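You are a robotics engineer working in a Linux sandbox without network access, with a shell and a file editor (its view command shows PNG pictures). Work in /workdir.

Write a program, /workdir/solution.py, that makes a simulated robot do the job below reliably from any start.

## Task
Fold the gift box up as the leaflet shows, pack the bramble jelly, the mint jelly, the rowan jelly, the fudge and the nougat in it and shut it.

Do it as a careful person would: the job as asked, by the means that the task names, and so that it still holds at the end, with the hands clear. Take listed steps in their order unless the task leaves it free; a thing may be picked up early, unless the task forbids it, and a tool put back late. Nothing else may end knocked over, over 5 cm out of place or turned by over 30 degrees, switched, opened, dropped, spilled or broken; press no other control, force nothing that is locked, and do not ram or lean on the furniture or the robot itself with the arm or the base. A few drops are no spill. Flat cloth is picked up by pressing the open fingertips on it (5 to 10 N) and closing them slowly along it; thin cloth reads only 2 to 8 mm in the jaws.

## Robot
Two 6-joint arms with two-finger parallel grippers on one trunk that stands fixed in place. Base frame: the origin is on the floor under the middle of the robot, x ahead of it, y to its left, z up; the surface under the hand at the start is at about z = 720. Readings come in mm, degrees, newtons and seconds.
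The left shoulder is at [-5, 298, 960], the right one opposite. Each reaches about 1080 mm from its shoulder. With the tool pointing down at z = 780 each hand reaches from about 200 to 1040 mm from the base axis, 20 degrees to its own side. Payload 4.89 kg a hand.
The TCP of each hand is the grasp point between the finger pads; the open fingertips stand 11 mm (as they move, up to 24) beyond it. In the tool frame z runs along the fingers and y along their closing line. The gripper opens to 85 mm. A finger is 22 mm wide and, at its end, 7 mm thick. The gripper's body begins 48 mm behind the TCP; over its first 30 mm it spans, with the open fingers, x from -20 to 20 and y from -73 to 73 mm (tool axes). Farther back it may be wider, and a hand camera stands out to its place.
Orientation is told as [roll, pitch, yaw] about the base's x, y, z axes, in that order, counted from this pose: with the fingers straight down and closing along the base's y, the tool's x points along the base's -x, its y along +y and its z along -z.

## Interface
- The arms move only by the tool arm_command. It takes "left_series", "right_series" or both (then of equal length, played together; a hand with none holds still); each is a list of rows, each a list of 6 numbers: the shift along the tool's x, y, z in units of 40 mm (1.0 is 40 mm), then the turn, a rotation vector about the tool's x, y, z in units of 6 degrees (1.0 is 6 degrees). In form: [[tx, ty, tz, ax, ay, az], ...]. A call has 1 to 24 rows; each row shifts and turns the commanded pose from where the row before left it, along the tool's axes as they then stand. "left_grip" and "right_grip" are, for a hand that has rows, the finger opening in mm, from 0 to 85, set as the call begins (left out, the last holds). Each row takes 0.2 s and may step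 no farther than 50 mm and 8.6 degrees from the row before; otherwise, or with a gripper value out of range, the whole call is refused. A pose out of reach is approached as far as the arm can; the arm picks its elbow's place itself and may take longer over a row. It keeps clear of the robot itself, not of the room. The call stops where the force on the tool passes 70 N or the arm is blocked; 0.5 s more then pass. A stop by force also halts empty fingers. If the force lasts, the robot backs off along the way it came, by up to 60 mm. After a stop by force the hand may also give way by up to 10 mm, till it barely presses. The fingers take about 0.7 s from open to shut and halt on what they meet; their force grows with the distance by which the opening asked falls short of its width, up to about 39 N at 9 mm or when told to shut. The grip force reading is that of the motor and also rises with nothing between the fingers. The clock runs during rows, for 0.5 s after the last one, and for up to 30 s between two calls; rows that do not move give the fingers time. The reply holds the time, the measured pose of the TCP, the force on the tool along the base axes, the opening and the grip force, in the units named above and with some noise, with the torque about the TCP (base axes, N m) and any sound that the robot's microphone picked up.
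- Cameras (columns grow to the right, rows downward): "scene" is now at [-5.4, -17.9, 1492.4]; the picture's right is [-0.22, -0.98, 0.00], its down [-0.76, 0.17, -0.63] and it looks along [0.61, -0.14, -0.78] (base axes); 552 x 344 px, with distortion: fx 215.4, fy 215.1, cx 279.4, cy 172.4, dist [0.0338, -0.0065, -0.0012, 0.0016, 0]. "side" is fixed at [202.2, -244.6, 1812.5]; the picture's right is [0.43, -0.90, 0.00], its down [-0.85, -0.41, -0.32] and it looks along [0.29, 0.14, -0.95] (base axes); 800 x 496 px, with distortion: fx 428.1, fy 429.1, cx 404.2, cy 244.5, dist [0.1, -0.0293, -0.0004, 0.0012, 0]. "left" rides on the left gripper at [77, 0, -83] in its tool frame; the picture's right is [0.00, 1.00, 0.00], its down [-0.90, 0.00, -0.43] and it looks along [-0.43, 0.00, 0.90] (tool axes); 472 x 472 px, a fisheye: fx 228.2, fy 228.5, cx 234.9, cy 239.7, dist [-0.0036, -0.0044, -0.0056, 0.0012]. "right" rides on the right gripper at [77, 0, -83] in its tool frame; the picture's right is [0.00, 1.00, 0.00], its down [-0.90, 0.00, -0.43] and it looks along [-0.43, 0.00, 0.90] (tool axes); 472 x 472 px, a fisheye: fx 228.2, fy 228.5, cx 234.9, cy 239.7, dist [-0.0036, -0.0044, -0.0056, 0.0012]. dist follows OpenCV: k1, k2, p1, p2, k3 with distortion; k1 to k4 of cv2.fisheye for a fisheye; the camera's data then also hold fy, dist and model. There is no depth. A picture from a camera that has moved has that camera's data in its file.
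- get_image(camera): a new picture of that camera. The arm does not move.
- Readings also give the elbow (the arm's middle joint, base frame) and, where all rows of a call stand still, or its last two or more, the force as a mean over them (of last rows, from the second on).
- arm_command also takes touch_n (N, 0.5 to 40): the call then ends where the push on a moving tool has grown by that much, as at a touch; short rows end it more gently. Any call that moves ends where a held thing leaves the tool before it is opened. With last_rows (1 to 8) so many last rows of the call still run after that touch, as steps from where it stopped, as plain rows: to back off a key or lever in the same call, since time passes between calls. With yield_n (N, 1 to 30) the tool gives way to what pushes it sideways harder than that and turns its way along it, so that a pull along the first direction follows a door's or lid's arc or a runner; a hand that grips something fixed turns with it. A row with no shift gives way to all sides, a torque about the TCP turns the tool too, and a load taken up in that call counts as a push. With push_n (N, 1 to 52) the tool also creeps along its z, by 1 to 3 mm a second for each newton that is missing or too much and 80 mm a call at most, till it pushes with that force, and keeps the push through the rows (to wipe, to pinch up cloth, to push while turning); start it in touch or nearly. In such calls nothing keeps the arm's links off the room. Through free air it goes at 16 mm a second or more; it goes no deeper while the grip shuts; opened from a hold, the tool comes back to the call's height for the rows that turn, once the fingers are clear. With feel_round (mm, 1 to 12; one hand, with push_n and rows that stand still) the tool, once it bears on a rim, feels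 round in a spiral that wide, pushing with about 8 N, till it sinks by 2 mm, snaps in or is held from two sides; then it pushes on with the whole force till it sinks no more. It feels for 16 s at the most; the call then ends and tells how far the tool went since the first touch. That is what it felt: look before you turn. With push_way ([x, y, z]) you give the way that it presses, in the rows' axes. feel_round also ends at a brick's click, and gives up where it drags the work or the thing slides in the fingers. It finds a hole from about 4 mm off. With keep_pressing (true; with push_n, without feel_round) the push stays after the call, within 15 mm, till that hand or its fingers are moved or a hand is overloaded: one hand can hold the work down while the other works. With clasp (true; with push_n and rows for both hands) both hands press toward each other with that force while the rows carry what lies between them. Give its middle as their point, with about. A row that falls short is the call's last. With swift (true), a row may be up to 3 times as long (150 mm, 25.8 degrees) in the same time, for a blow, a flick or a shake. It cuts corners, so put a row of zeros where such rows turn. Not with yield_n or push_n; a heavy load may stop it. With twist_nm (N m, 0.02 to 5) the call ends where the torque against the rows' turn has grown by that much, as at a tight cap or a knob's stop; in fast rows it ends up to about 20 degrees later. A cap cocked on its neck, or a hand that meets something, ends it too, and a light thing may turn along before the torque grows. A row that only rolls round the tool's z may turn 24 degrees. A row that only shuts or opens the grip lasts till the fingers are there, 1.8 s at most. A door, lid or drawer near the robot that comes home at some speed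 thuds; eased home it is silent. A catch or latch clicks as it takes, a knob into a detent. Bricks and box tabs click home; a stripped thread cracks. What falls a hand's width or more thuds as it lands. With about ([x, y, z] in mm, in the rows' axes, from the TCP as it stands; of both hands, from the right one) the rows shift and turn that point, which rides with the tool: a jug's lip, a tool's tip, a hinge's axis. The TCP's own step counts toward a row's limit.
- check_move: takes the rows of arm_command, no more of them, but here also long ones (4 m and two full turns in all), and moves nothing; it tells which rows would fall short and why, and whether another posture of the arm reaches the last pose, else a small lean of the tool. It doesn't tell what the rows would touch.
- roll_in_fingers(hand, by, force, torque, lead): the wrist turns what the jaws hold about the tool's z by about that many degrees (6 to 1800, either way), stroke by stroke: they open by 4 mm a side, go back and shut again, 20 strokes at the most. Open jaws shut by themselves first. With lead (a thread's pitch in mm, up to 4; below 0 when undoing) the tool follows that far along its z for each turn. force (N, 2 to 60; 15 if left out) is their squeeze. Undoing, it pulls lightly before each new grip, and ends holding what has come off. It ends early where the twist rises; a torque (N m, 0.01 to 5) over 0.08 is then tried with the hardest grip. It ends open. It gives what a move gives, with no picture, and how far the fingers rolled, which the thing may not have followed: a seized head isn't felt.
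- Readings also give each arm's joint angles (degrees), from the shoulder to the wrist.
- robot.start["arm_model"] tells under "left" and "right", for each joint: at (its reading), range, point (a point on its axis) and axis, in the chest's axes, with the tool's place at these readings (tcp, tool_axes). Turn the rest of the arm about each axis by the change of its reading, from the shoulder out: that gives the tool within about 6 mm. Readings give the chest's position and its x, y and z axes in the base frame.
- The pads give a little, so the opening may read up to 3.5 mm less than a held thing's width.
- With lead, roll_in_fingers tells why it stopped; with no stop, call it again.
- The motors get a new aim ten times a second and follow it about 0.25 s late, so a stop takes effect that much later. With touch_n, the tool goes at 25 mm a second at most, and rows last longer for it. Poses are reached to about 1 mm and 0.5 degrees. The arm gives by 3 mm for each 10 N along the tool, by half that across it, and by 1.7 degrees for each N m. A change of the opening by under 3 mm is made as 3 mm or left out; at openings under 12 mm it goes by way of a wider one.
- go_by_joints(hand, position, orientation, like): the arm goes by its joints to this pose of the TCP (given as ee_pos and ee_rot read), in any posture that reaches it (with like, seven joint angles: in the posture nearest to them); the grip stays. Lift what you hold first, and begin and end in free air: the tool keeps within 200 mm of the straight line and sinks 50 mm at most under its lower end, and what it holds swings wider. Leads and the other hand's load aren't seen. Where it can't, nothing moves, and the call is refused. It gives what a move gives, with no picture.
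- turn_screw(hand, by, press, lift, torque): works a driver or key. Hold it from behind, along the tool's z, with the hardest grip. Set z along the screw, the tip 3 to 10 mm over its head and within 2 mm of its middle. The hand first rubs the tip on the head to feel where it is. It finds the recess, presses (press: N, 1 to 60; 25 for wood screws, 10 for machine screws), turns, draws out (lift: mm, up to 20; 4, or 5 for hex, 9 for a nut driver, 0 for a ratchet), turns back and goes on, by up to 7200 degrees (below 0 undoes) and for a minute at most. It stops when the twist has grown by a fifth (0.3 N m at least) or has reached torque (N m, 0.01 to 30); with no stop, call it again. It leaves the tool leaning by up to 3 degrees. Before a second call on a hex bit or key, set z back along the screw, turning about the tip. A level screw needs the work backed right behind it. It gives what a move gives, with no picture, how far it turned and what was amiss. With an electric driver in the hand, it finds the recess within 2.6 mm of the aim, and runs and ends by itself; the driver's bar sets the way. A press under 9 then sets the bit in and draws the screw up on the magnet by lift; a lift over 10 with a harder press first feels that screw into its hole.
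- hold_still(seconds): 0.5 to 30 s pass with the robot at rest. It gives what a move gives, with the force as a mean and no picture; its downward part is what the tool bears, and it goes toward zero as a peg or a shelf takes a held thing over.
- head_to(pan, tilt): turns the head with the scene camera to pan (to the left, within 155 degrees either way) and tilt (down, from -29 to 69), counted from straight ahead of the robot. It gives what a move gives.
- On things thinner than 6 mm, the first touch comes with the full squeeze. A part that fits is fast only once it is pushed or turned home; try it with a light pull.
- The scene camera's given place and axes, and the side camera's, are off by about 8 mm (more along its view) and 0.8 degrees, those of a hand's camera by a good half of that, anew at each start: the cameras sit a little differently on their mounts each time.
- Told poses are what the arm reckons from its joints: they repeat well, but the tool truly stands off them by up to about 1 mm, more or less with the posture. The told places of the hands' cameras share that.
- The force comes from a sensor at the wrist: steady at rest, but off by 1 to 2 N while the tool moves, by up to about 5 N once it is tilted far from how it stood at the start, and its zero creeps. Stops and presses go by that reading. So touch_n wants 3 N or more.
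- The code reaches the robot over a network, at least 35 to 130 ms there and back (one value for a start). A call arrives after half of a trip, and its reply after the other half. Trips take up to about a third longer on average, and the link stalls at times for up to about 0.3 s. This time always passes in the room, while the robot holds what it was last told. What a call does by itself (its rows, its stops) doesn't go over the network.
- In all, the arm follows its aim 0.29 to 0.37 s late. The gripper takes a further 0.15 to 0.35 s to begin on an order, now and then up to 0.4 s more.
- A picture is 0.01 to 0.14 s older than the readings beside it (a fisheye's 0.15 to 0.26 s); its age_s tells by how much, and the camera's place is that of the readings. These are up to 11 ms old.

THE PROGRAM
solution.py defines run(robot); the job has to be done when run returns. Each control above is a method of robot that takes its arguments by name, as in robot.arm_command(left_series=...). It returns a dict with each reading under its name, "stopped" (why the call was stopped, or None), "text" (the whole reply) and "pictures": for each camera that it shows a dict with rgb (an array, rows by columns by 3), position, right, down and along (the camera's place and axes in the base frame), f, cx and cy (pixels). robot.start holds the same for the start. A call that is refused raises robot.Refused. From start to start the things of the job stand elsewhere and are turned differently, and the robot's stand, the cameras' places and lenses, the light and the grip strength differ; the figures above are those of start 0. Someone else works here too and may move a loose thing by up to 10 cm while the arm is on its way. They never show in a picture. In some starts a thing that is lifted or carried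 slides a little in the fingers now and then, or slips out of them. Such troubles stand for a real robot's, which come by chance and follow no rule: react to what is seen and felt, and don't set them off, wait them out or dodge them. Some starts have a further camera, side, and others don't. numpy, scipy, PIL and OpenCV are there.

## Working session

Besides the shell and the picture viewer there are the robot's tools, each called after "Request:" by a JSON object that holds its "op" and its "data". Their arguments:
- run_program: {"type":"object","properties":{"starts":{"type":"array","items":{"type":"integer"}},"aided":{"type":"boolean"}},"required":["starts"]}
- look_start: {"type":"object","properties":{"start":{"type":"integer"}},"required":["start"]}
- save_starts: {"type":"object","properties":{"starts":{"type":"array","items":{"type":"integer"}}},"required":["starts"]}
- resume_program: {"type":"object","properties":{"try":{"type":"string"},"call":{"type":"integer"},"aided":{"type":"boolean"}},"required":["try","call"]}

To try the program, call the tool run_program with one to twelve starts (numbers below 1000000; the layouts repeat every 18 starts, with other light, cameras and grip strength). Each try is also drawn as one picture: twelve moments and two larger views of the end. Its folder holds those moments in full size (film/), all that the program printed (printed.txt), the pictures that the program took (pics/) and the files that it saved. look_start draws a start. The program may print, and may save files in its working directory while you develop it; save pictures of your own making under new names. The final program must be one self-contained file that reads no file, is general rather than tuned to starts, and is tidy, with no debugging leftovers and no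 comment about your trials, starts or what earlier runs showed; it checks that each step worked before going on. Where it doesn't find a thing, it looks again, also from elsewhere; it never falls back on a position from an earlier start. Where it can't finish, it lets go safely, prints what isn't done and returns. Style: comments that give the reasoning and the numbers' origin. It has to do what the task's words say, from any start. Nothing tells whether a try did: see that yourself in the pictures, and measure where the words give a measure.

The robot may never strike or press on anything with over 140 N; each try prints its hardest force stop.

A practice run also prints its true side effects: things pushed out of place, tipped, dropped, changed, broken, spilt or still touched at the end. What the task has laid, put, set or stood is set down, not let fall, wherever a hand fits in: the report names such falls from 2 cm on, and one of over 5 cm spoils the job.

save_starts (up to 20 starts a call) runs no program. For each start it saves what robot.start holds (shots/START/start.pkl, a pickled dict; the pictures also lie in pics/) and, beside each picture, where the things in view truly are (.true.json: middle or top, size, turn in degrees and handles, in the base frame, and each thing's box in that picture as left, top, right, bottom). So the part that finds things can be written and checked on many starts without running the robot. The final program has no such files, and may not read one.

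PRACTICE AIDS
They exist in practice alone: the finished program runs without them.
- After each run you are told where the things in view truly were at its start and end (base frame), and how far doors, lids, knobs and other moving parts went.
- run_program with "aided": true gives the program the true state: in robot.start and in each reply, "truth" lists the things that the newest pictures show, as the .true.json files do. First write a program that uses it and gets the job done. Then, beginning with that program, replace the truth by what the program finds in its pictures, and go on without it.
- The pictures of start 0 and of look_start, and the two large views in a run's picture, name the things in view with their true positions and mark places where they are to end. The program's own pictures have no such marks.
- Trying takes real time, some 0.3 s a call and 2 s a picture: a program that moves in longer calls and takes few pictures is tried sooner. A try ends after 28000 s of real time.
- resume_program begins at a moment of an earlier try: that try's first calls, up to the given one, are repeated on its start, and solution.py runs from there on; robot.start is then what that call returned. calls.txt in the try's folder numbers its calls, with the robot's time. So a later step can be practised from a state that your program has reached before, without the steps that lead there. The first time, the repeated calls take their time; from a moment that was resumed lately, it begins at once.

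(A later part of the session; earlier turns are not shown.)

View /workdir/pics/a.png

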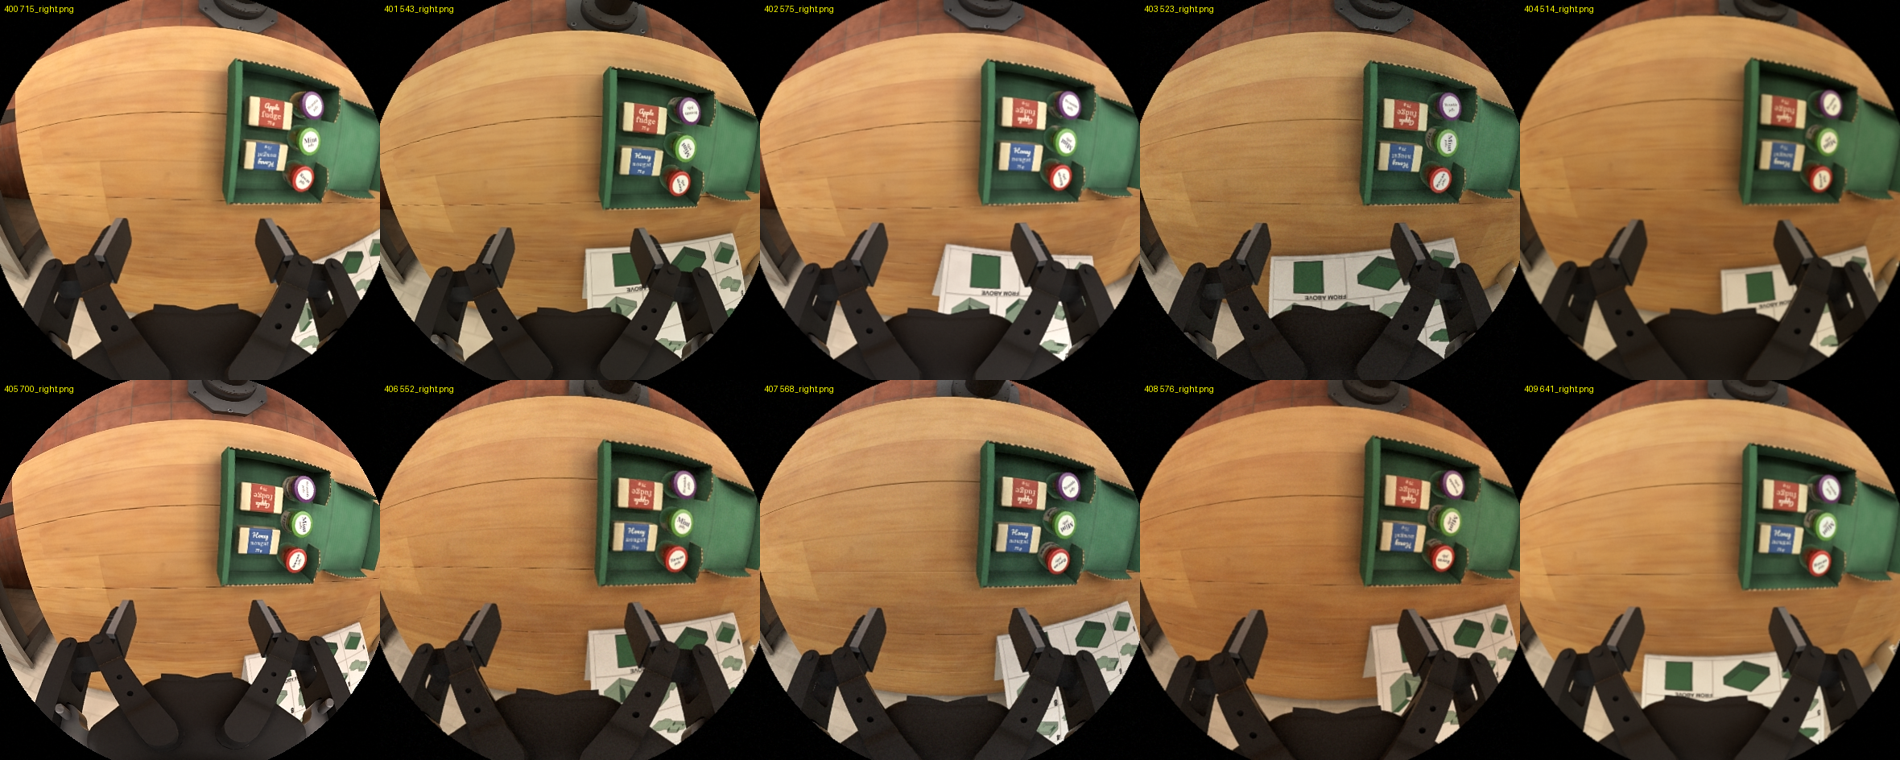

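View /workdir/runs/071_start409/film.png

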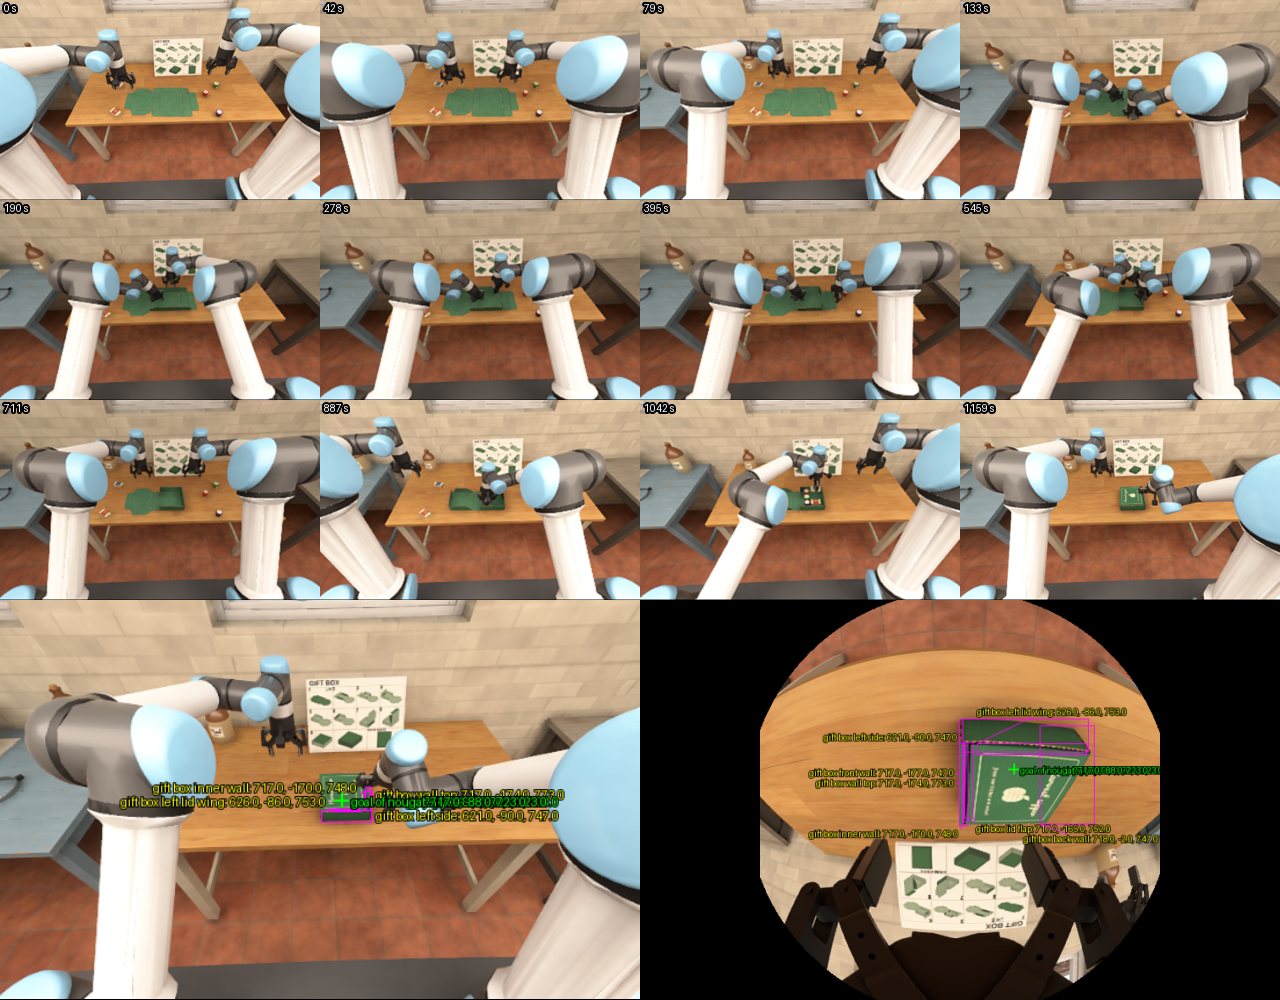

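```bash
cd /workdir && sed -n 1,300p src/h_fold.py
```

```text
# ---------------------------------------------------------------- folding

def outer_face(angle, distance):
    """A point on a folding panel's outer face, as (outward from its crease, up from the table)."""
    cos, sin = heading(angle)
    return np.array([distance * cos + CARD / 2 * sin, CARD / 2 + distance * sin - CARD / 2 * cos])


def on_inner_wall(front, total, distance):
    """A point on the inner wall while it rolls over; the narrow wall top takes 0.6 of the bend between them."""
    top = front + min(0.6 * (total - front), 90)
    return WALL_HEIGHT * heading(front) + TOP_WIDTH * heading(top) + outer_face(total, distance)


class Tips:
    """Poses for two fingertips side by side along a crease, whose frame has x outward and z up."""

    def __init__(self, frame, opening, camera_outward=True):
        self.frame, self.opening, self.side = frame, opening, 1 if camera_outward else -1

    def __call__(self, first, second=None, lean=0, up=0, face=1):
        """Put the fingers' inward face (face -1: outward, 0: middle), up from their ends, at these (x, z)."""
        first, second = np.array(first, float), np.array(first if second is None else second, float)
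        dx, dz = second - first
        apart = self.opening + 4.8   # between the middles of the two tips
        closing = -self.side * unit((dx, math.sqrt(max(apart ** 2 - dx ** 2 - dz ** 2, 1)), dz))
        cos, sin = heading(lean)
        pointing = np.array([-sin, 0, -cos])
        axes = tool_axes(pointing - closing * (pointing @ closing), closing)
        x, z = (first + second) / 2
        return tool_at(self.frame, (x, 0, z), axes, (-FINGER * self.side * face, 0, tip_length(self.opening) - up))


class Folder:
    """Folds the creases. One hand pins the blank to the table while the other works.

    A crease yields at about 240 N mm and springs back to 0.65 * (angle - 12) after being held
    for 8 s, so each panel is folded well past square.
    """

    DWELL = 8
    # Wings under 85 would land on the sides. The flap is left at about 80, since its spring
    # against the front wall is what holds the lid shut.
    ON_LID = {'left wing': 85, 'right wing': 85, 'flap': 68}

    def __init__(self, arms, scene, mover):
        self.arms, self.scene, self.mover = arms, scene, mover
        self.begun = set()   # the creases that have been tried

    @property
    def front_hand(self):
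        return self.scene.box.hands()[0]

    @property
    def lid_hand(self):
        return self.scene.box.hands()[1]

    def frame(self, x=0, y=0, facing=0):
        return self.scene.box.working_frame() @ pose((x, y, 0), turn(Z, facing))

    def named(self, sx, part):
        return ('left ' if sx * self.scene.box.mirror() < 0 else 'right ') + part

    def overview(self, height=170):
        """Both hands let go, and look at the box from where they see no panel edge-on."""
        self.arms.lift_both(self.scene.level() + height)
        self.arms.move({self.front_hand: [tool_at(self.frame(), (45, -135, height), DOWN)],
                        self.lid_hand: [tool_at(self.frame(), (45, 200, height), DOWN)]}, dict.fromkeys(HANDS, 85))
        views = self.scene.look()
        self.arms.settle()
        return views

    def prepare(self, creases=()):
        """See where everything is now, and how those of these creases stand that were tried before."""
        scene, views = self.scene, self.overview()
        scene.follow(views, {name: scene.box[name] for name in creases if name in self.begun})
        scene.spot(views, scene.items)
        if self.mover.make_room():
            scene.follow(self.overview())

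    def verify(self, least):
        """Check that each of these creases stays folded by at least its angle."""
        self.scene.follow(self.overview(), {name: self.scene.box[name] for name in least})
        for name, angle in least.items():
            if self.scene.box[name] < angle:
                raise Trouble(f'the {name} does not stay folded')

    def hold(self, hand, touching, force):
        """Hold the box down, and see that it has not been moved while the hand was on its way."""
        before = self.scene.box
        self.arms.press(hand, touching, force)
        self.scene.follow(self.scene.look())
        if np.any(np.array(self.scene.box.distance(before)) > (12, 6)):
            raise Trouble('the box has moved')

    def pin(self, hand, y, lean, force=25):
        """Hold the blank on its middle line, leaning toward this hand's own end to leave the other one room."""
        axes = turn(X, lean if hand == self.front_hand else -lean) @ DOWN
        self.hold(hand, tool_at(self.frame(), (0, y, CARD + 1.5), axes), force)

    def get_under(self, hand, tips, edge, push=7, overhang=0):
        """Get two fingertips under a cut edge that lies flat on the table, that far from its crease.

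        The first finger pushes into the edge and lifts it by friction; the second slides in below
        before the first lets go and joins it.
        """
        arms = self.arms
        outward = tips.frame[:3, 0]
        out = edge + 6 + overhang
        arms.go(hand, tips((out, 90), (out + 5, 90)), grip=tips.opening)
        arms.lower(hand, tips((out, 6), (out + 5, 7)))
        rest = arms.force(hand)
        for _ in range(4):
            arms.go(hand, tips((edge + 5, -2), (edge + 10, 0)), step=3)
            excess = (arms.force(hand) - rest)[2] - 3.5
            if abs(excess) < 2:
                break
            tips.frame = shifted(tips.frame, GIVE * excess * Z)
        for _ in range(3):
            arms.go(hand, *[tips((edge - push, -2), (edge - push + 9, 0))] * 2, step=2)
            if (arms.force(hand) - rest) @ outward > 8:
                break
            tips.frame = shifted(tips.frame, -3 * outward)
        x = edge - push
        arms.go(hand, tips((x - 0.5, 10), (x + 9, 1)), tips((x - 0.5, 10), (x - 1.5, 1.5)), step=2)
        arms.go(hand, tips((x + 9, 10), (x - 1.5, 2)), tips((x + 9, 2), (x - 1.5, 2)), tips((x, 2)), step=3)

    @staticmethod
    def behind(tips, edge, angle):
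        """The fingers behind a rising panel, overlapping its edge by about 9 mm."""
        if angle >= 90:
            return tips(outer_face(angle, edge - 9))
        inset, drop = np.interp(angle, (0, 50, 85), (6, 5, 0)), np.interp(angle, (60, 90), (6, 9))
        return tips(outer_face(angle, edge - inset) - (0, drop))

    def fold_panel(self, hand, name, tips, edge, furthest):
        """Crease a short panel so that it stays up."""
        arms, scene = self.arms, self.scene
        start = scene.box[name]
        self.begun.add(name)
        if start < 35:
            self.get_under(hand, tips, edge)
            arms.go(hand, *[self.behind(tips, edge, angle) for angle in np.r_[15:50:3, 50:101:5]])
        else:
            arms.go(hand, tips((edge + 6, 90)), grip=tips.opening)
            arms.lower(hand, tips((edge + 6, 15)))
            arms.go(hand, *[self.behind(tips, edge, angle) for angle in np.linspace(start - 10, 100, 10)])
        # Past square the load is along the fingers, which an open finger can't bear.
        arms.go(hand, *[tips(outer_face(angle, edge - 7)) for angle in np.linspace(100, furthest, 12)], grip=0)
        arms.wait(self.DWELL)
        arms.go(hand, *[tips(outer_face(angle, edge - 7)) for angle in np.linspace(furthest, 62, 12)])
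        arms.go(hand, shifted(arms.aim[hand], 90 * Z), grip=tips.opening)
        scene.follow(scene.look(), {name: 82})

    def sides(self):
        least = {'left side': 68, 'right side': 68}
        self.prepare(least)
        self.pin(self.lid_hand, 45, 35)
        for sx in (-1, 1):
            name = self.named(sx, 'side')
            if self.scene.box[name] < least[name]:
                # 139 asked gives 135, beyond which the straight ears would meet the base.
                tips = Tips(self.frame(sx * SIDE_X, -15, 90 - 90 * sx), 50, sx < 0)
                self.fold_panel(self.front_hand, name, tips, SIDE_HEIGHT, 139)
        self.verify(least)

    def fold_ear(self, hand, name, sx, sy):
        """Sweep an ear in about its upright crease with shut fingers."""
        arms, scene, frame = self.arms, self.scene, self.frame()
        self.begun.add(name)
        # A back ear that overhangs the back wall's crease would block it, so these go further.
        height, furthest = 20, 138 if sy < 0 else 150
        crease = np.array([sx * (SIDE_X + 5), sy * EAR_Y])   # the side leans out by 5 mm at the finger's height
        # The fingers' narrow edge faces the ear at the end of the sweep; the camera stays on the robot's side.
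        axes = turn(Z, -45 * sx * sy) @ DOWN

        def at(angle, z=height, gap=0):
            cos, sin = heading(angle)
            stand_off = CARD / 2 + gap + np.abs(heading(angle - 135)) @ (FINGER, 14)
            place = crease + 40 * np.array([-sx * sin, sy * cos]) + stand_off * np.array([sx * cos, sy * sin])
            return tool_at(frame, (*place, z), axes)

        arms.go(hand, shifted(arms.aim[hand], max(frame[2, 3] + 115 - arms.aim[hand][2, 3], 0) * Z),
                at(0, 90, 18), grip=0)
        arms.lower(hand, at(0, gap=18))
        arms.go(hand, *[at(angle) for angle in np.linspace(0, furthest, 16)], step=8)
        arms.wait(self.DWELL)
        arms.go(hand, *[at(angle) for angle in np.linspace(furthest, 65, 8)], at(65, 100))
        scene.follow(scene.look(), {name: 82})

    def ears(self, sy):
        worker, holder = (self.front_hand, self.lid_hand)[::-sy]
        names = {sx: self.named(sx, 'front ear' if sy < 0 else 'back ear') for sx in (-1, 1)}
        least = dict.fromkeys(names.values(), 68)
        self.prepare(least)
        self.pin(holder, -40 * sy, 35, 15)
        for sx, name in names.items():
            if self.scene.box[name] < least[name]:
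                self.fold_ear(worker, name, sx, sy)
        self.verify(least)

    def ramp_up(self, hand, tips, edge, lean):
        """Raise a long panel to 40 degrees on leaning fingers; upright ones would buckle its creases."""
        self.arms.go(hand, tips((edge - 6, 10), up=8), tips((edge - 6, 14), lean=lean / 2, up=10),
                     tips((edge - 5, 25), lean=lean, up=12), tips((edge - 6, 31), lean=lean, up=20), step=3, spin=4)
        first = math.degrees(math.asin(36 / edge))
        self.arms.go(hand, *[tips(outer_face(angle, edge - 3), lean=lean, up=20) for angle in np.arange(first, 41, 3)])

    def roll_front_wall(self):
        """Raise the front wall and crease its two upper folds with shut fingers."""
        arms, scene, hand = self.arms, self.scene, self.front_hand
        edge = WALL_HEIGHT + TOP_WIDTH + INNER_HEIGHT
        tips = Tips(self.frame(0, FRONT_Y, -90), 46)   # both fingers fit between the tabs
        self.get_under(hand, tips, edge)
        self.ramp_up(hand, tips, edge, 30)
        arms.go(hand, *[tips(outer_face(angle, edge - np.interp(angle, (42, 60), (3, 12))),
                             lean=np.interp(angle, (60, 95), (30, 0)), up=np.interp(angle, (42, 60), (20, 0)))
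                        for angle in np.r_[42:97:3]])
        # The wall has pushed the ears square, and its upper creases bend a little under the fingers.
        scene.box.update({'left front ear': 89, 'right front ear': 89, 'wall top': 7, 'inner wall': 6})
        scene.follow(scene.look(), {'front wall': 88})
        if scene.box['front wall'] < 65:
            raise Trouble('the front wall did not come up')
        finger = Tips(self.frame(0, FRONT_Y, -90), 0)

        def on_edge(front, total):
            if total <= 180:
                return finger(on_inner_wall(front, total, 50) - (0, 2), face=0)
            return finger(on_inner_wall(front, total, 39) - (0, 2.5), face=-1)

        arms.go(hand, *[finger(on_inner_wall(93, total, 45)) for total in (110, 115, 120, 125)], on_edge(94, 140),
                grip=0, step=6)
        # Pushing on the inner wall's end holds the front wall back. Past square it would jam the ears.
        arms.go(hand, *[on_edge(*angles) for angles in np.linspace((94, 140), (76, 148), 5)],
                *[on_edge(np.interp(total, (180, 215), (75, 82)), total) for total in range(155, 216, 5)])
        arms.wait(self.DWELL)
        arms.go(hand, *[on_edge(82, total) for total in (205, 195, 185)],
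                *[finger(point, face=0) for point in ((-20, 56), (-2, 57), (5, 62), (15, 75), (25, 100))], step=5)
        arms.go(hand, finger((25, 140), face=0))

    def pinch_front_wall(self):
        """Squeeze the inner wall down against the front wall, so that its tabs stand over their slots."""
        arms, hand, frame = self.arms, self.front_hand, self.frame(-22, FRONT_Y, -90)

        def jaws(outer, inner):
            span = np.array([inner[0] - outer[0], 0, inner[1] - outer[1]])
            opening = np.linalg.norm(span)
            axes = tool_axes((-span[2], 0, span[0]), span)
            x, z = (np.asarray(outer) + inner) / 2
            return tool_at(frame, (x, 0, z), axes, (0, 0, tip_length(opening))), opening

        def leaning(outer):
            return jaws(outer, outer + 73 * heading(120))[0]

        # The outer finger stands the wall up again. The jaws then shut in short steps, since they
        # and the arm don't start together, and the inner finger has to land on the inner wall's face.
        arms.go(hand, leaning((85, 75)), grip=73)
        arms.go(hand, leaning((40, 32)), leaning((5, 32)), step=10)
        stages = [((5, 32), (5, 32) + opening * heading(angle)) for opening, angle in ((66, 123), (59, 128), (53, 135))]
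        for total in range(180, 261, 10):
            inner = on_inner_wall(np.interp(total, (205, 230), (83, 89)), total, np.interp(total, (180, 200), (36, 40)))
            height = min(32, inner[1] - np.interp(total, (200, 240), (10, 0)))
            stages.append(((np.interp(total, (205, 230), (5, 1.5)), height), inner))
        for outer, inner in stages:
            goal, opening = jaws(outer, inner)
            arms.go(hand, goal, goal, grip=opening)
        # The tabs now scrape over the base, which takes the full squeeze for about 10 s.
        arms.go(hand, jaws((1.5, 17), (-7.5, 17))[0], grip=0)

    def seat_front_wall(self):
        """The other hand presses the pinched wall's top down till the tabs are home; they click at 15 N."""
        arms, hand = self.arms, self.lid_hand
        finger = Tips(self.frame(72, FRONT_Y, 90), 0)
        arms.rise(hand, 125)
        for sway in (-2, 2) * 8:
            if arms.opening(self.front_hand) < 10.5:   # three layers of card read 9.2
                break
            arms.go(self.front_hand, *[shifted(arms.aim[self.front_hand], sway * Z)] * 8)
        arms.press(hand, finger((TOP_WIDTH, WALL_HEIGHT + 6), lean=30, face=0), 32)
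        arms.grip(self.front_hand, 40)
        arms.rise(hand, 30)
        arms.go(hand, finger((130, 150), lean=30, face=0))
        arms.rise(self.front_hand, 100)

    def front_wall(self):
        arms, scene = self.arms, self.scene
        self.prepare(('front wall', 'wall top', 'inner wall'))
        if not arms.clicks:
            self.pin(self.lid_hand, 45, 25)
            self.begun.add('front wall')
            if 'inner wall' not in self.begun:
                self.roll_front_wall()
                self.begun.update(('wall top', 'inner wall'))
            self.pinch_front_wall()
            self.seat_front_wall()
        if not arms.clicks:
            raise Trouble('the tabs of the front wall did not click')
        scene.box.update({name: 90 for name in CREASES if 'front' in name or 'side' in name},
                         **{'wall top': 92, 'inner wall': 87})
```

```bash
cd /workdir && cat src/g_move.py src/i_run.py; ls runs/071_start409 | head -20; cat dev/sheet.py dev/when.py
```

```text
# ---------------------------------------------------------------- moving things

def leaning(yaw, lean):
    """The axes of a tool that closes level, with its fingers leaning away from its camera."""
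    return turn(Z, yaw) @ turn(Y, -lean) @ DOWN


class Grasp:
    """A way to take an item and to set it down again.

    The jaws close along the item's axis across. Its top is tilted about that line, to the side that
    the fingers lean to, so a change of the lean between taking and setting down turns it over.
    """

    LEANS = (-55, 35)   # beyond these the wrist or the camera would come too near the table

    def __init__(self, item, across, yaw, lean, end_lean=None):
        self.item, self.place, self.across, self.yaw, self.lean = item, item.place, across, yaw, lean
        self.span = item.size[across]
        # Glass bears the full squeeze. A carton gets about 6 N, which is plenty for its weight.
        self.squeezed = self.span - (12 if item.is_jar else 3.5)
        top = 1 if across == 2 else 2
        self.section = item.size[[3 - across - top, top]]
        ahead, _, up = item.frame[:3, top] @ turn(Z, yaw)
        self.tilt = round(math.degrees(math.atan2(ahead, up)))
        self.end_lean = wrap(self.tilt + lean + 10, 90) - 10 if end_lean is None else end_lean
        self.end_tilt = wrap(self.tilt + lean - self.end_lean)
        # The pads go to the item's middle, or as much higher as keeps the tips 5 over its foot. At
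        # an upright jar it is 16, so that the fingers' knuckles stay above the walls.
        tips = 16 if item.is_jar and self.fits_box() else 5
        self.middle = (tip_length(self.span) - 12) * Z
        for angle in {lean, self.end_lean}:
            lacking = tips + np.abs(heading(angle)) @ (12, FINGER) - self.depth(angle)
            self.middle = self.middle - max(lacking, 0) * leaning(0, angle)[2]

    def depth(self, lean):
        """How far the item's foot is under its middle when the tool leans like that."""
        return np.abs(heading(self.tilt + self.lean - lean)) @ self.section[::-1] / 2

    def taking(self, lift=0):
        return tool_at(np.eye(4), self.item.frame[:3, 3] + lift * Z, leaning(self.yaw, self.lean), self.middle)

    def setting(self, place, foot_z, yaw):
        return tool_at(np.eye(4), (*place, foot_z + self.depth(self.end_lean)), leaning(yaw, self.end_lean),
                       self.middle)

    def room(self, obstacles):
        """The free width beside the item, on the side where a finger has less of it."""
        beside, along = ((obstacles - self.place) @ turn(Z, self.yaw)[:2, :2]).T
        return np.abs(along[np.abs(beside) < FINGER + 5]).min(initial=99) - self.span / 2

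    def ends_upright(self):
        return self.across != 2 and self.end_tilt == 0

    def is_plain(self):
        return self.ends_upright() and self.tilt == 0

    def fits_box(self):
        return self.is_plain() and self.lean == 0 and self.across == 1


class Mover:
    """Carries the items, and slides the blank to where it can be folded."""

    CARRY = 80   # an item's foot is carried this high: well over the walls (54) and the jars (42)
    ROOM = 19    # the least room for a finger: 13 at its bulge, 3 for the card, and some play

    def __init__(self, arms, scene):
        self.arms, self.scene = arms, scene
        self.site = None
        self.packing = False   # until then, an item in the tray is in the way
        self.loaded = None     # the hand that holds an item
        self.lane = None       # the spot last chosen for turning an item over
        self.blocked = []      # grasps for which the fingers found no room

    def in_way(self, site, points):
        """How far points lie outside the ground that the blank sweeps, and that the hands need round it."""
        swept = [BLANK.distance(self.scene.box.toward(site, share), points) for share in np.linspace(0.15, 1, 6)]
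        return np.min([FINGER_ROOM.distance(site, points), *swept], axis=0) - 16

    def blockers(self, site):
        return [item for item in self.scene.found() if not (self.packing and self.is_packed(item))
                and (self.in_way(site, item.outline()).min() < 0 or not item.upright())]

    def choose_site(self):
        """Square to the table's edge, clear of the furniture, and with every crease in reach."""
        box, table = self.scene.box, self.scene.table
        # The farthest places of the two wrists while they fold, in the working frame.
        wrists = ((169, -15, 0), (0, 110, 0)), ((156, 240, 0), (120, 110, 0))

        def cost(site):
            too_far = max(stretch(hand, carry(site.working_frame(), points)).max()
                          for hand, points in zip(site.hands(), wrists)) - REACH
            cramped = 70 - table.clearance(carry(site.frame(), np.insert(EDGE_POINT, 2, 0, axis=1))).min()
            overhang = 185 - (site['x'] - table.edge)   # a fingertip beside the blank reaches out to 180
            return (12 * max(too_far, 0) + 8 * max(cramped, 0) + 6 * max(overhang, 0)
                    + 70 * len(self.blockers(site)) + 0.3 * box.distance(site)[0])

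        return min((box.but({'x': table.edge + depth, 'y': along * box.mirror(), 'yaw': 90 - 90 * box.mirror()})
                    for depth in range(166, 290, 6) for along in range(-150, 11, 10)), key=cost)

    def make_room(self):
        """Get the blank to its site and the items out of its way. True if anything had to be moved."""
        self.site = self.site or self.choose_site()
        for item in self.scene.items:
            if item.lost:
                self.locate(item)
        blockers = self.blockers(self.site)
        for item in blockers:
            self.put_aside(item)
        shift, spin = self.scene.box.distance(self.site)
        if self.scene.calibration or shift > 25 or spin > 8:
            self.slide_blank(self.site)
            return True
        return bool(blockers)

    def slide_blank(self, site):
        """Drag the blank under two fingertips, which slip a little, so look again after each stretch."""
        arms, scene = self.arms, self.scene
        front = (-40, FRONT_Y + TOP_WIDTH / 2, WALL_HEIGHT + CARD) if self.packing else (-40, -30, CARD)
        spots = dict(zip(site.hands(), (front, (-40, 220, CARD))))
        for _ in range(2):
            tops = {hand: pose(carry(scene.box.working_frame(), spot) + 130 * Z, DOWN) for hand, spot in spots.items()}
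            arms.lift_both(scene.level() + 120)
            arms.move({hand: [top] for hand, top in tops.items()}, dict.fromkeys(HANDS, 85))
            scene.follow(scene.look())
        before = scene.box
        for hand, spot in spots.items():
            arms.press(hand, tool_at(np.eye(4), carry(before.working_frame(), spot), DOWN), 10)
        scene.follow(scene.look())
        if scene.box.distance(before)[0] > 25:
            raise Trouble('the blank has moved')
        if scene.calibration:
            scene.set_level(np.mean([arms.pose(hand)[2, 3] for hand in HANDS]) - tip_length(0) - CARD)
        contents = [(item, np.linalg.inv(scene.box.frame()) @ item.frame) for item in scene.found()
                    if self.is_packed(item)]
        for _ in range(12):
            shift, spin = scene.box.distance(site)
            if shift < 7 and spin < 2:
                return
            there = scene.box.toward(site, 1 / max(1, shift / 70, spin / 12))
            motion, paths = there.frame() @ np.linalg.inv(scene.box.frame()), {}
            for hand in HANDS:
                # Start from where the hand would only press down. It must bend by 2 mm before the blank follows.
                slack = shifted(arms.aim[hand], GIVE * (arms.force(hand) - 10 * Z))
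                moved = motion @ slack
                paths[hand] = [shifted(moved, 2 * unit(moved[:3, 3] - slack[:3, 3]))]
            arms.move(paths, step=8)
            scene.box = there
            scene.follow(scene.look())
            for item, inside in contents:
                item.frame = scene.box.frame() @ inside
        raise Trouble('the blank does not slide')

    def obstacles(self, item):
        """Points, as seen from above, on the card and round the other items that rise well over its foot."""
        scene, low = self.scene, item.frame[2, 3] - item.half_height() + 12
        card = on_panels(scene.box.frames(), EDGE_PANEL, np.insert(EDGE_POINT, 2, 0, axis=1))
        others = [other.outline() for other in scene.others(item) if other.frame[2, 3] + other.half_height() > low]
        return np.concatenate([card[card[:, 2] > low, :2], [(0, 0)], *others])

    def choose_grasp(self, hand, item):
        """With the fingers clear of walls and neighbours, and upright if the arm reaches that far.

        An item that lies wrong way up in a free lane gets a quarter turn.
        """
        obstacles = self.obstacles(item)
        if item.is_jar and abs(item.frame[2, 2]) > 0.97:
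            ways = [(1, yaw) for yaw in range(-90, 91, 15)]
        else:
            ways = [(across, wrap(math.degrees(math.atan2(y, x)) - 90, 180))
                    for across, (x, y, z) in enumerate(item.frame[:3, :3].T) if abs(z) < 0.6]
        across, yaw = min(ways, key=lambda way: abs(way[1]))
        tilt = Grasp(item, across, yaw, 0).tilt
        in_lane = self.lane is not None and np.linalg.norm(item.place - self.lane) < 30
        if in_lane and across != 2 and abs(tilt) in (90, 180):
            return Grasp(item, across, yaw, *Grasp.LEANS[::1 if tilt == 90 else -1])

        def cost(grasp):
            tool = grasp.taking()
            too_far = stretch(hand, tool[:3, 3] - 245 * tool[:3, 2]) - REACH   # the wrist is 245 behind the TCP
            fingers = item.place + np.outer((-1, 1), tool[:2, 1]) * (grasp.span / 2 + 15)
            cramped = 35 - np.linalg.norm(obstacles[:, None] - fingers, axis=-1).min()
            failures = sum(np.linalg.norm(old.place - item.place) < 15 and abs(wrap(old.yaw - grasp.yaw, 180)) < 25
                           for old in self.blocked)
            return (10 * max(too_far, 0) + 3 * max(cramped, 0) + 500 * (grasp.room(obstacles) < self.ROOM)
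                    + grasp.lean + 0.05 * abs(grasp.yaw) + 100 * failures + 20 * (not grasp.fits_box())
                    + 30 * (grasp.across == 2) + 200 * abs(item.frame[2, grasp.across]))

        return min((Grasp(item, *way, lean) for way in ways for lean in (0, 10, 18, 26, 34)), key=cost)

    def travel(self, hand, goal, **options):
        """Go to a pose at carrying height, keeping away from the back of the table, where tall things stand."""
        here = self.arms.aim[hand]
        here = shifted(here, max(min(goal[2, 3], self.scene.level() + 120) - here[2, 3], 0) * Z)
        back = self.scene.table.edge + 280
        far = abs(goal[1, 3] - here[1, 3]) > 110
        corners = [shifted(end, -max(end[0, 3] - back, 0) * far * X) for end in (here, goal)]
        if np.linalg.norm(step_between(here, goal)[1]) > 120:
            # The short way round could lead through the last joint's end stop.
            corners.insert(1, pose((corners[0][:3, 3] + corners[1][:3, 3]) / 2, DOWN))
        return self.arms.go(hand, here, *corners, goal, **options)

    def locate(self, item):
        """Find the item if need be. Returns the hand on its side, with the other one out of the way."""
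        scene = self.scene
        self.arms.lift_both(scene.level() + 105)
        if item.lost or item.frame is None:
            scene.seek(item)
        hand, idle = HANDS if item.place[1] > 0 else HANDS[::-1]
        self.travel(idle, pose((scene.table.edge + 150, 400 * SIGN[idle], scene.level() + 280), DOWN), grip=85)
        if item.lost:
            scene.examine(hand, item)
        return hand

    def clear_fingers(self, hand, item):
        """Drag a cornered item into the open under the shut fingertips, or the jaws would take a wall with it."""
        arms = self.arms
        for _ in range(4):
            obstacles = self.obstacles(item)
            if self.choose_grasp(hand, item).room(obstacles) >= self.ROOM:
                return
            shift = max((24 * heading(angle) for angle in range(0, 360, 15)),
                        key=lambda by: np.linalg.norm(obstacles[:, None] - item.outline() - 0.7 * by, axis=-1).min())
            # A jar that rolls goes half as far as the finger, which therefore starts behind its crest.
            touching = tool_at(np.eye(4), (*(item.place - shift / 4), item.frame[2, 3] + item.half_height()), DOWN)
            item.lost = True
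            self.travel(hand, shifted(touching, 70 * Z), grip=0)
            arms.press(hand, touching, 6)
            arms.go(hand, shifted(arms.aim[hand], (*shift, 0)), step=3)
            arms.rise(hand, 80)
            self.scene.examine(hand, item)
        raise Trouble(f'the fingers have no room beside the {item.name}')

    def pick(self, item):
        """Lift an item. Returns the hand and the grasp."""
        arms, scene, hand = self.arms, self.scene, self.locate(item)
        self.clear_fingers(hand, item)
        item.lost = True
        for _ in range(4):
            before, grasp = item.place, self.choose_grasp(hand, item)
            self.travel(hand, grasp.taking(self.CARRY), grip=85)
            if not scene.stands(item):
                break
            if not scene.spot(scene.look(hand), [item]):
                raise Trouble(f'the {item.name} is no longer where it was')
            if np.linalg.norm(item.place - before) < 12:
                break
        grasp = self.choose_grasp(hand, item)
        play = np.clip(grasp.room(self.obstacles(item)) - self.ROOM, 4, 11)
        arms.go(hand, grasp.taking(2 * grasp.depth(grasp.lean) + 8), grip=min(grasp.span + 2 * play, 85))
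        arms.go(hand, grasp.taking(), step=10, touch_n=7)
        if arms.pose(hand)[2, 3] > grasp.taking(8)[2, 3]:
            self.blocked.append(grasp)
            self.lane = None
            raise Trouble(f'the fingers met something beside the {item.name}')
        arms.grip(hand, grasp.squeezed)
        arms.wait(0.5)
        self.check_hold(hand, grasp, True)
        self.loaded = hand
        self.check_hold(hand, grasp, arms.go(hand, grasp.taking(10), grasp.taking(self.CARRY), step=15, loaded=True))
        return hand, grasp

    def check_hold(self, hand, grasp, unstopped):
        if not unstopped or not grasp.squeezed + 1.2 < self.arms.opening(hand) < grasp.span + 4:
            self.loaded, grasp.item.frame[:2, 3] = None, self.arms.pose(hand)[:2, 3]
            raise Trouble(f'the {grasp.item.name} is not in the fingers')

    def bring(self, hand, grasp, place, yaw):
        goal = grasp.setting(place, self.scene.level() + self.CARRY, yaw)
        self.check_hold(hand, grasp, self.travel(hand, goal, loaded=True))

    def set_down(self, hand, grasp, place, yaw):
        """Lower the item by touch, since it may have slid down in the fingers, and let go of it."""
        arms, scene, item = self.arms, self.scene, grasp.item

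        def over(height):
            return grasp.setting(place, scene.floor(place) + height, yaw)

        if arms.go(hand, over(14), step=5, touch_n=5, loaded=True):
            arms.go(hand, over(-3), step=2, touch_n=4, loaded=True)
        self.check_hold(hand, grasp, True)
        if arms.pose(hand)[2, 3] > over(20)[2, 3]:
            raise Trouble(f'the {item.name} met something on its way down')
        arms.grip(hand, grasp.span + 9)
        self.loaded, item.frame = None, over(0) @ np.linalg.inv(grasp.taking()) @ item.frame
        arms.go(hand, over(self.CARRY), step=15)
        arms.grip(hand, 85)
        if not grasp.is_plain():
            scene.examine(hand, item)
        elif not scene.spot(scene.look(hand), [item]) or np.linalg.norm(item.place - place) > 12:
            raise Trouble(f'the {item.name} does not stand where it was put')
        item.lost = False

    def lack(self, hand, spots, item):
        """By how much in all these spots are too near to something, or too far for an upright hand."""
        scene = self.scene
        # The open gripper's knuckles stand 73 out from its middle, and may come lower than a jar's top.
        round_things = [(other.place, other.radius + 88) for other in scene.others(item)]
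        round_things += [(grasp.place, 50) for grasp in self.blocked]
        lacks = [130 - scene.table.clearance(spots), scene.table.edge + 70 - spots[..., 0],
                 stretch(hand, spots) - (REACH - 30), 100 - SIGN[hand] * spots[..., 1],
                 item.radius + 25 - self.in_way(self.site, spots),
                 *[2 * (radius - np.linalg.norm(spots - place, axis=-1)) for place, radius in round_things]]
        return np.maximum(lacks, 0).sum(axis=0)

    def park(self, hand, grasp):
        """Set the held item on the nearest free spot. A fallen one needs a lane beyond it for the leaning hand."""
        item, spots = grasp.item, self.scene.table.grid.points[::4, ::4].reshape(-1, 2)
        lane = [0] if grasp.is_plain() else [0, 35, 70, 110, 200]
        lack = sum(self.lack(hand, spots + (ahead, 0), item) for ahead in lane)
        spot, yaw = spots[np.argmin(20 * lack + np.linalg.norm(spots - item.place, axis=1))], grasp.yaw
        if not grasp.is_plain():
            self.lane, yaw = spot, math.copysign(90, yaw) * (grasp.across == 2)
        elif grasp.across == 0 and grasp.lean == 0:
            yaw = math.copysign(90, yaw)   # so that the next grasp across its width is a comfortable one
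        self.bring(hand, grasp, spot, yaw)
        self.set_down(hand, grasp, spot, yaw)

    def take(self, item, suits):
        """Pick an item, and set it down and pick it anew till the grasp suits."""
        for _ in range(7):
            hand, grasp = self.pick(item)
            if suits(grasp):
                return hand, grasp
            self.park(hand, grasp)
        raise Trouble(f'the {item.name} does not come to stand upright')

    def put_aside(self, item):
        self.park(*self.take(item, Grasp.is_plain))

    def slot(self, item):
        return carry(self.scene.box.working_frame(), (*item.slot, 0))[:2]

    def in_tray(self, item):
        """The item's outline in the working frame."""
        return carry(np.linalg.inv(self.scene.box.working_frame()), np.insert(item.outline(), 2, 0, axis=1))[:, :2]

    def is_packed(self, item):
        """Standing in the tray, and clear of where the wings, the flap and the back wall will come."""
        outline = self.in_tray(item)
        return not item.lost and self.scene.stands(item) and np.all((outline > (-87, -73)) & (outline < (87, 82)))

    def pack(self, item):
        scene, self.packing = self.scene, True
        if item.lost:
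            self.locate(item)
        if scene.box.distance(self.site)[0] > 45:   # a slot may then be out of reach
            self.make_room()
        for other in scene.others(item):
            # The item and the fingers that let go of it need this much room round the slot.
            if np.all(np.abs(self.in_tray(other) - item.slot) < ((23, 34) if item.is_jar else (33, 36)), axis=1).any():
                self.put_aside(other)
        hand, grasp = self.take(item, Grasp.fits_box)
        for _ in range(4):
            # The fingers stand where the row leaves room: before and behind a jar, beside a carton.
            place = self.slot(item)
            yaw = wrap(scene.box['yaw'], 180) + (0 if item.is_jar else math.copysign(90, grasp.yaw))
            self.bring(hand, grasp, place, yaw)
            scene.follow(scene.look())
            if np.linalg.norm(self.slot(item) - place) < 2.5:
                break
        self.set_down(hand, grasp, place, yaw)

    def let_go(self):
        """After a trouble: stand a held item on whatever is below it, free the fingers and draw back."""
        arms, level = self.arms, self.scene.level()
        arms.holding.clear()
        hand, self.loaded = self.loaded, None
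        if hand:
            arms.go(hand, shifted(arms.aim[hand], (level + 24 - arms.aim[hand][2, 3]) * Z), step=3, touch_n=4,
                    loaded=True)
        arms.move({hand: [arms.aim[hand]] * 6 for hand in HANDS},
                  {hand: np.clip(arms.opening(hand) + 10, 30, 85) for hand in HANDS})
        arms.lift_both(level + 130)


# ---------------------------------------------------------------- the job

def steps(scene, mover, folder):
    """The job in the leaflet's order, as (what, how). Each step first looks how far it has got."""
    return [('find the blank', scene.survey),
            ('lay the blank within reach', mover.make_room),
            ('fold up the sides', folder.sides),
            ('fold in the front ears', partial(folder.ears, -1)),
            ('fold in the back ears', partial(folder.ears, 1)),
            ('roll over the front wall', folder.front_wall),
            ('fold up the back wall', folder.back_wall),
            ("fold up the lid's wings and flap", folder.wings_and_flap),
            *[(f'pack the {item.name}', partial(mover.pack, item)) for item in scene.items],
            ('check the contents', folder.check_contents),
            ('shut the lid', folder.shut_lid)]


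def run(robot):
    arms = Arms(robot)
    scene = Scene(arms)
    mover = Mover(arms, scene)
    job = steps(scene, mover, Folder(arms, scene, mover))
    for index, (what, how) in enumerate(job):
        for _ in range(6):
            try:
                how()
                break
            except (Trouble, robot.Refused) as trouble:
                print(f'Trying to {what}: {trouble}.')
                with suppress(Trouble, robot.Refused):
                    mover.let_go()
        else:
            print('Not done: ' + '; '.join(what for what, _ in job[index:]) + '.')
            return
    print('The box is folded, packed and shut.')
calls.txt
film
film.png
pics
printed.txt
solution.py
import sys, cv2, numpy as np, glob, os
# usage: sheet.py run from to [size] -> pics/a.png ; labels: pic number, call, time
d='/workdir/runs/'+sys.argv[1]; a,b=int(sys.argv[2]),int(sys.argv[3]); S=int(sys.argv[4]) if len(sys.argv)>4 else 236
got=[l.split()[:2] for l in open(d+'/calls.txt') if 'get_image' in l]
fs=[f for f in sorted(glob.glob(d+'/pics/*.png'), key=lambda f:int(os.path.basename(f).split('_')[0])) if not os.path.basename(f).startswith('000')]
got=got[-len(fs):]; ims=[]
for (c,t),f in zip(got,fs):
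    if a<=float(t)<=b:
        im=cv2.resize(cv2.imread(f),(S,S),interpolation=cv2.INTER_AREA); cv2.putText(im,f'{os.path.basename(f)[:5]} c{c} {float(t):.0f}s',(2,12),0,.42,(0,255,255),1); ims.append(im)
n=1420//S
while len(ims)%n: ims.append(np.zeros_like(ims[0]))
cv2.imwrite('/workdir/pics/a.png',np.vstack([np.hstack(ims[i:i+n]) for i in range(0,len(ims),n)]))
import sys,glob,os,json
# list the pictures of a run with time and camera place, to find re-examinations
d='/workdir/runs/'+sys.argv[1]
got=[l.split()[:2] for l in open(d+'/calls.txt') if 'get_image' in l]
fs=[f for f in sorted(glob.glob(d+'/pics/*.json'), key=lambda f:int(os.path.basename(f).split('_')[0])) if not os.path.basename(f).startswith('000') and 'true' not in f]
out=[]
for (c,t),f in zip(got[-len(fs):],fs):
    p=json.load(open(f))['position']
    if int(sys.argv[2])<=float(t)<=int(sys.argv[3]): out.append(f'{os.path.basename(f)[:5]}@{float(t):.0f}({p[0]:.0f},{p[1]:.0f},{p[2]-720:.0f})')
print(' '.join(out))
```

```bash
cd /workdir && cat src/e_arms.py; awk '$2>290 && $2<560' runs/071_start409/calls.txt | awk '{printf "%s:%s:%s  ", $1,$2,substr($4,1,5)} END{print ""}'; python3 dev/sheet.py 071_start409 300 560 350
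```

```text
# ---------------------------------------------------------------- the arms

FINGER = 11        # half the width of a finger
GIVE = np.array([0.33, 0.33, 0.45])   # mm that a pressing arm yields per newton, along the base's axes
SIGN = {'left': 1, 'right': -1}
REACH = 895        # see stretch; the arm's model gives 927 when straight


def stretch(hand, points):
    """How far a wrist above these points is from the arm's first axis."""
    return np.linalg.norm(np.asarray(points)[..., :2] - (60, 420 * SIGN[hand]), axis=-1)


def tip_length(opening):
    """How far the fingertips stand beyond the TCP: they swing on 57 mm links, 24.3 mm out when shut."""
    return math.sqrt(57.15 ** 2 - (opening / 2 - 6.5) ** 2) - 32.5


def tool_axes(pointing, closing):
    z = unit(pointing)
    y = unit(closing - z * np.dot(closing, z))
    return np.column_stack([np.cross(y, z), y, z])


def tool_at(frame, point, axes, part=(0, 0, tip_length(0))):
    """The TCP's pose that puts a part of the tool on a point, both point and axes given in a frame."""
    result = frame @ pose(np.asarray(point, float) - axes @ part, axes)
    # In a mirrored frame the same gripper results with its two fingers swapped.
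    result[:3, 1] *= np.sign(np.linalg.det(frame))
    return result


class Arms:
    """Moves along absolute poses. The robot takes only relative rows, so its commanded pose is tracked here."""

    def __init__(self, robot):
        self.robot, self.reply = robot, robot.start
        self.aim = {hand: self.pose(hand) for hand in HANDS}
        self.holding = set()   # hands that press on the work and must go on doing so after a stop
        self.clicks = 0

    def pose(self, hand):
        axes = Rotation.from_euler('xyz', self.reply[f'{hand}_ee_rot'], degrees=True).as_matrix() @ DOWN
        return pose(self.reply[f'{hand}_ee_pos'], axes)

    def force(self, hand):
        return np.array(self.reply[f'{hand}_ft_force'])

    def opening(self, hand):
        return self.reply[f'{hand}_grip_width']

    def note(self, reply):
        self.reply = reply
        self.clicks += sum(line.count('click') for line in reply['text'].split('\n') if line.startswith('heard'))

    def wait(self, seconds):
        self.note(self.robot.hold_still(seconds=seconds))

    def rows(self, hand, poses):
        steps = [step_between(a, b) for a, b in zip([self.aim[hand]] + poses, poses)]
        return [[*map(float, shift / 40), *map(float, spin / 6)] for shift, spin in steps]

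    def move(self, paths, grips=None, step=40, spin=8, loaded=False, **options):
        """Take hands through lists of poses together. False if a touch, or the loss of a load, ended it."""
        count = max(map(len, paths.values()))
        corners = {hand: [self.aim[hand], *path] + [path[-1]] * (count - len(path)) for hand, path in paths.items()}
        dense = {hand: [] for hand in paths}
        for i in range(count):
            sizes = [np.linalg.norm(step_between(*path[i:i + 2]), axis=1) / (step, spin) for path in corners.values()]
            parts = max(1, math.ceil(np.max(sizes)))
            for hand, path in corners.items():
                dense[hand] += [blend(path[i], path[i + 1], (j + 1) / parts) for j in range(parts)]
        options.update({f'{hand}_grip': round(float(width), 1) for hand, width in (grips or {}).items()})
        done, total = 0, len(dense[hand])
        while done < total:
            chunk = {hand: path[done:done + 24] for hand, path in dense.items()}
            series = {f'{hand}_series': self.rows(hand, path) for hand, path in chunk.items()}
            self.note(self.robot.arm_command(**series, **options))
            self.aim.update({hand: path[-1] for hand, path in chunk.items()})
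            stop = self.reply['stopped']
            if 'out of reach' in self.reply['text']:
                self.aim.update({hand: self.pose(hand) for hand in (HANDS if stop else paths)})
                raise Trouble('a pose was out of reach')
            if not stop:
                done += 24
                continue
            # A stop sets both commanded poses to the measured ones, which takes a holding hand's push away.
            pushes = {hand: [self.aim[hand]] for hand in self.holding - set(paths)}
            self.aim = {hand: self.pose(hand) for hand in HANDS}
            if 'passed its limit' in stop or 'blocked' in stop:
                raise Trouble(stop)
            if pushes:
                self.move(pushes, step=5)
            if loaded or 'left the tool' not in stop:
                return False
            # A panel that springs off a finger counts as a lost load; go on from the nearest row ahead.
            row = int(re.search(r'row (\d+)', stop).group(1))
            done += max(row - 2, 0)
        return True

    def go(self, hand, *poses, grip=None, **options):
        return self.move({hand: poses}, None if grip is None else {hand: grip}, **options)

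    def grip(self, hand, opening):
        """The fingers start up to 0.75 s late and take 0.7 s; three still rows and the call's end cover most."""
        self.go(hand, *[self.aim[hand]] * 3, grip=opening)
        self.wait(0.5)

    def rise(self, hand, height, **options):
        self.holding.discard(hand)
        here = self.pose(hand)
        self.go(hand, shifted(here, 3 * Z), shifted(here, height * Z), **options)

    def lift_both(self, level):
        """Both hands stop pressing and go straight up to that height, if they are below it."""
        self.holding.clear()
        self.move({hand: [shifted(self.pose(hand), max(level - self.pose(hand)[2, 3], 0) * Z)] for hand in HANDS})

    def settle(self):
        """At rest in free air the measured poses are the commanded ones, which undoes any drift."""
        self.aim = {hand: self.pose(hand) for hand in HANDS}

    def lower(self, hand, goal, **options):
        """Go down through what should be free air."""
        if not self.go(hand, goal, step=10, touch_n=7, **options):
            raise Trouble('a hand met something on its way down')

    def press(self, hand, touching, force):
        """Press with shut fingers, which first meet the work at that pose, and keep pressing."""
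        self.go(hand, shifted(touching, 70 * Z), grip=0)
        self.lower(hand, shifted(touching, 7 * Z))
        rest = self.force(hand)
        self.go(hand, shifted(touching, -GIVE * force * Z), step=3)
        for _ in range(4):
            # Sideways forces are evened out too, so that all of the friction is left for holding.
            missing = force * Z - (self.force(hand) - rest)
            if np.abs(missing).max() < 2.5:
                break
            self.go(hand, shifted(self.aim[hand], -0.9 * GIVE * missing), step=3)
        if (self.force(hand) - rest)[2] < force / 2:
            raise Trouble('the holding hand found nothing to press on')
        self.holding.add(hand)

165:290.5:arm_c  166:291.6:hold_  167:291.8:get_i  168:291.9:get_i  169:296.3:arm_c  170:299.6:arm_c  171:301.4:arm_c  172:302.3:arm_c  173:303.4:hold_  174:303.5:get_i  175:303.7:get_i  176:306.9:arm_c  177:310.7:arm_c  178:316.2:arm_c  179:317.2:arm_c  180:325.8:hold_  181:328.8:arm_c  182:329.9:hold_  183:330.0:get_i  184:330.1:get_i  185:334.1:arm_c  186:337.6:arm_c  187:343.2:arm_c  188:344.1:arm_c  189:352.8:hold_  190:355.7:arm_c  191:356.8:hold_  192:356.9:get_i  193:357.1:get_i  194:359.2:arm_c  195:361.1:arm_c  196:362.3:hold_  197:362.6:get_i  198:362.7:get_i  199:364.7:arm_c  200:365.6:arm_c  201:366.7:hold_  202:366.9:get_i  203:367.0:get_i  204:370.7:arm_c  205:373.9:arm_c  206:376.1:arm_c  207:377.1:arm_c  208:378.1:arm_c  209:379.0:arm_c  210:380.1:hold_  211:380.3:get_i  212:380.4:get_i  213:383.5:arm_c  214:387.6:arm_c  215:389.0:arm_c  216:391.1:arm_c  217:393.5:arm_c  218:395.4:arm_c  219:398.4:arm_c  220:400.7:arm_c  221:405.3:arm_c  222:406.4:hold_  223:406.5:get_i  224:406.6:get_i  225:410.6:arm_c  226:412.0:arm_c  227:413.1:arm_c  228:417.5:arm_c  229:426.1:hold_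  230:429.5:arm_c  231:430.9:arm_c  232:435.2:arm_c  233:437.1:arm_c  234:440.9:arm_c  235:443.8:arm_c  236:445.6:arm_c  237:447.4:arm_c  238:449.2:arm_c  239:450.6:arm_c  240:451.9:arm_c  241:453.3:arm_c  242:454.5:arm_c  243:455.6:arm_c  244:456.8:arm_c  245:458.0:arm_c  246:459.1:arm_c  247:460.9:arm_c  248:462.6:arm_c  249:464.3:arm_c  250:467.5:arm_c  251:470.8:arm_c  252:473.1:arm_c  253:474.3:arm_c  254:475.2:arm_c  255:477.0:arm_c  256:478.1:hold_  257:479.3:arm_c  258:480.9:arm_c  259:482.6:arm_c  260:486.1:arm_c  261:487.1:arm_c  262:488.0:arm_c  263:491.2:arm_c  264:492.3:hold_  265:492.4:get_i  266:492.6:get_i  267:497.5:arm_c  268:500.8:arm_c  269:502.9:arm_c  270:503.9:arm_c  271:505.0:hold_  272:505.1:get_i  273:505.3:get_i  274:507.8:arm_c  275:510.7:arm_c  276:511.9:arm_c  277:513.0:arm_c  278:514.9:arm_c  279:516.2:arm_c  280:517.6:arm_c  281:519.6:arm_c  282:521.4:arm_c  283:523.3:arm_c  284:524.4:arm_c  285:526.2:arm_c  286:528.5:arm_c  287:529.9:arm_c  288:531.0:arm_c  289:533.1:arm_c  290:534.7:arm_c  291:536.4:arm_c  292:539.6:arm_c  293:542.9:arm_c  294:545.3:arm_c  295:546.5:arm_c  296:547.4:arm_c  297:548.4:arm_c  298:549.3:arm_c  299:551.3:arm_c  300:552.4:hold_  301:553.5:arm_c  302:555.1:arm_c  303:556.7:arm_c  304:559.2:arm_c  
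```

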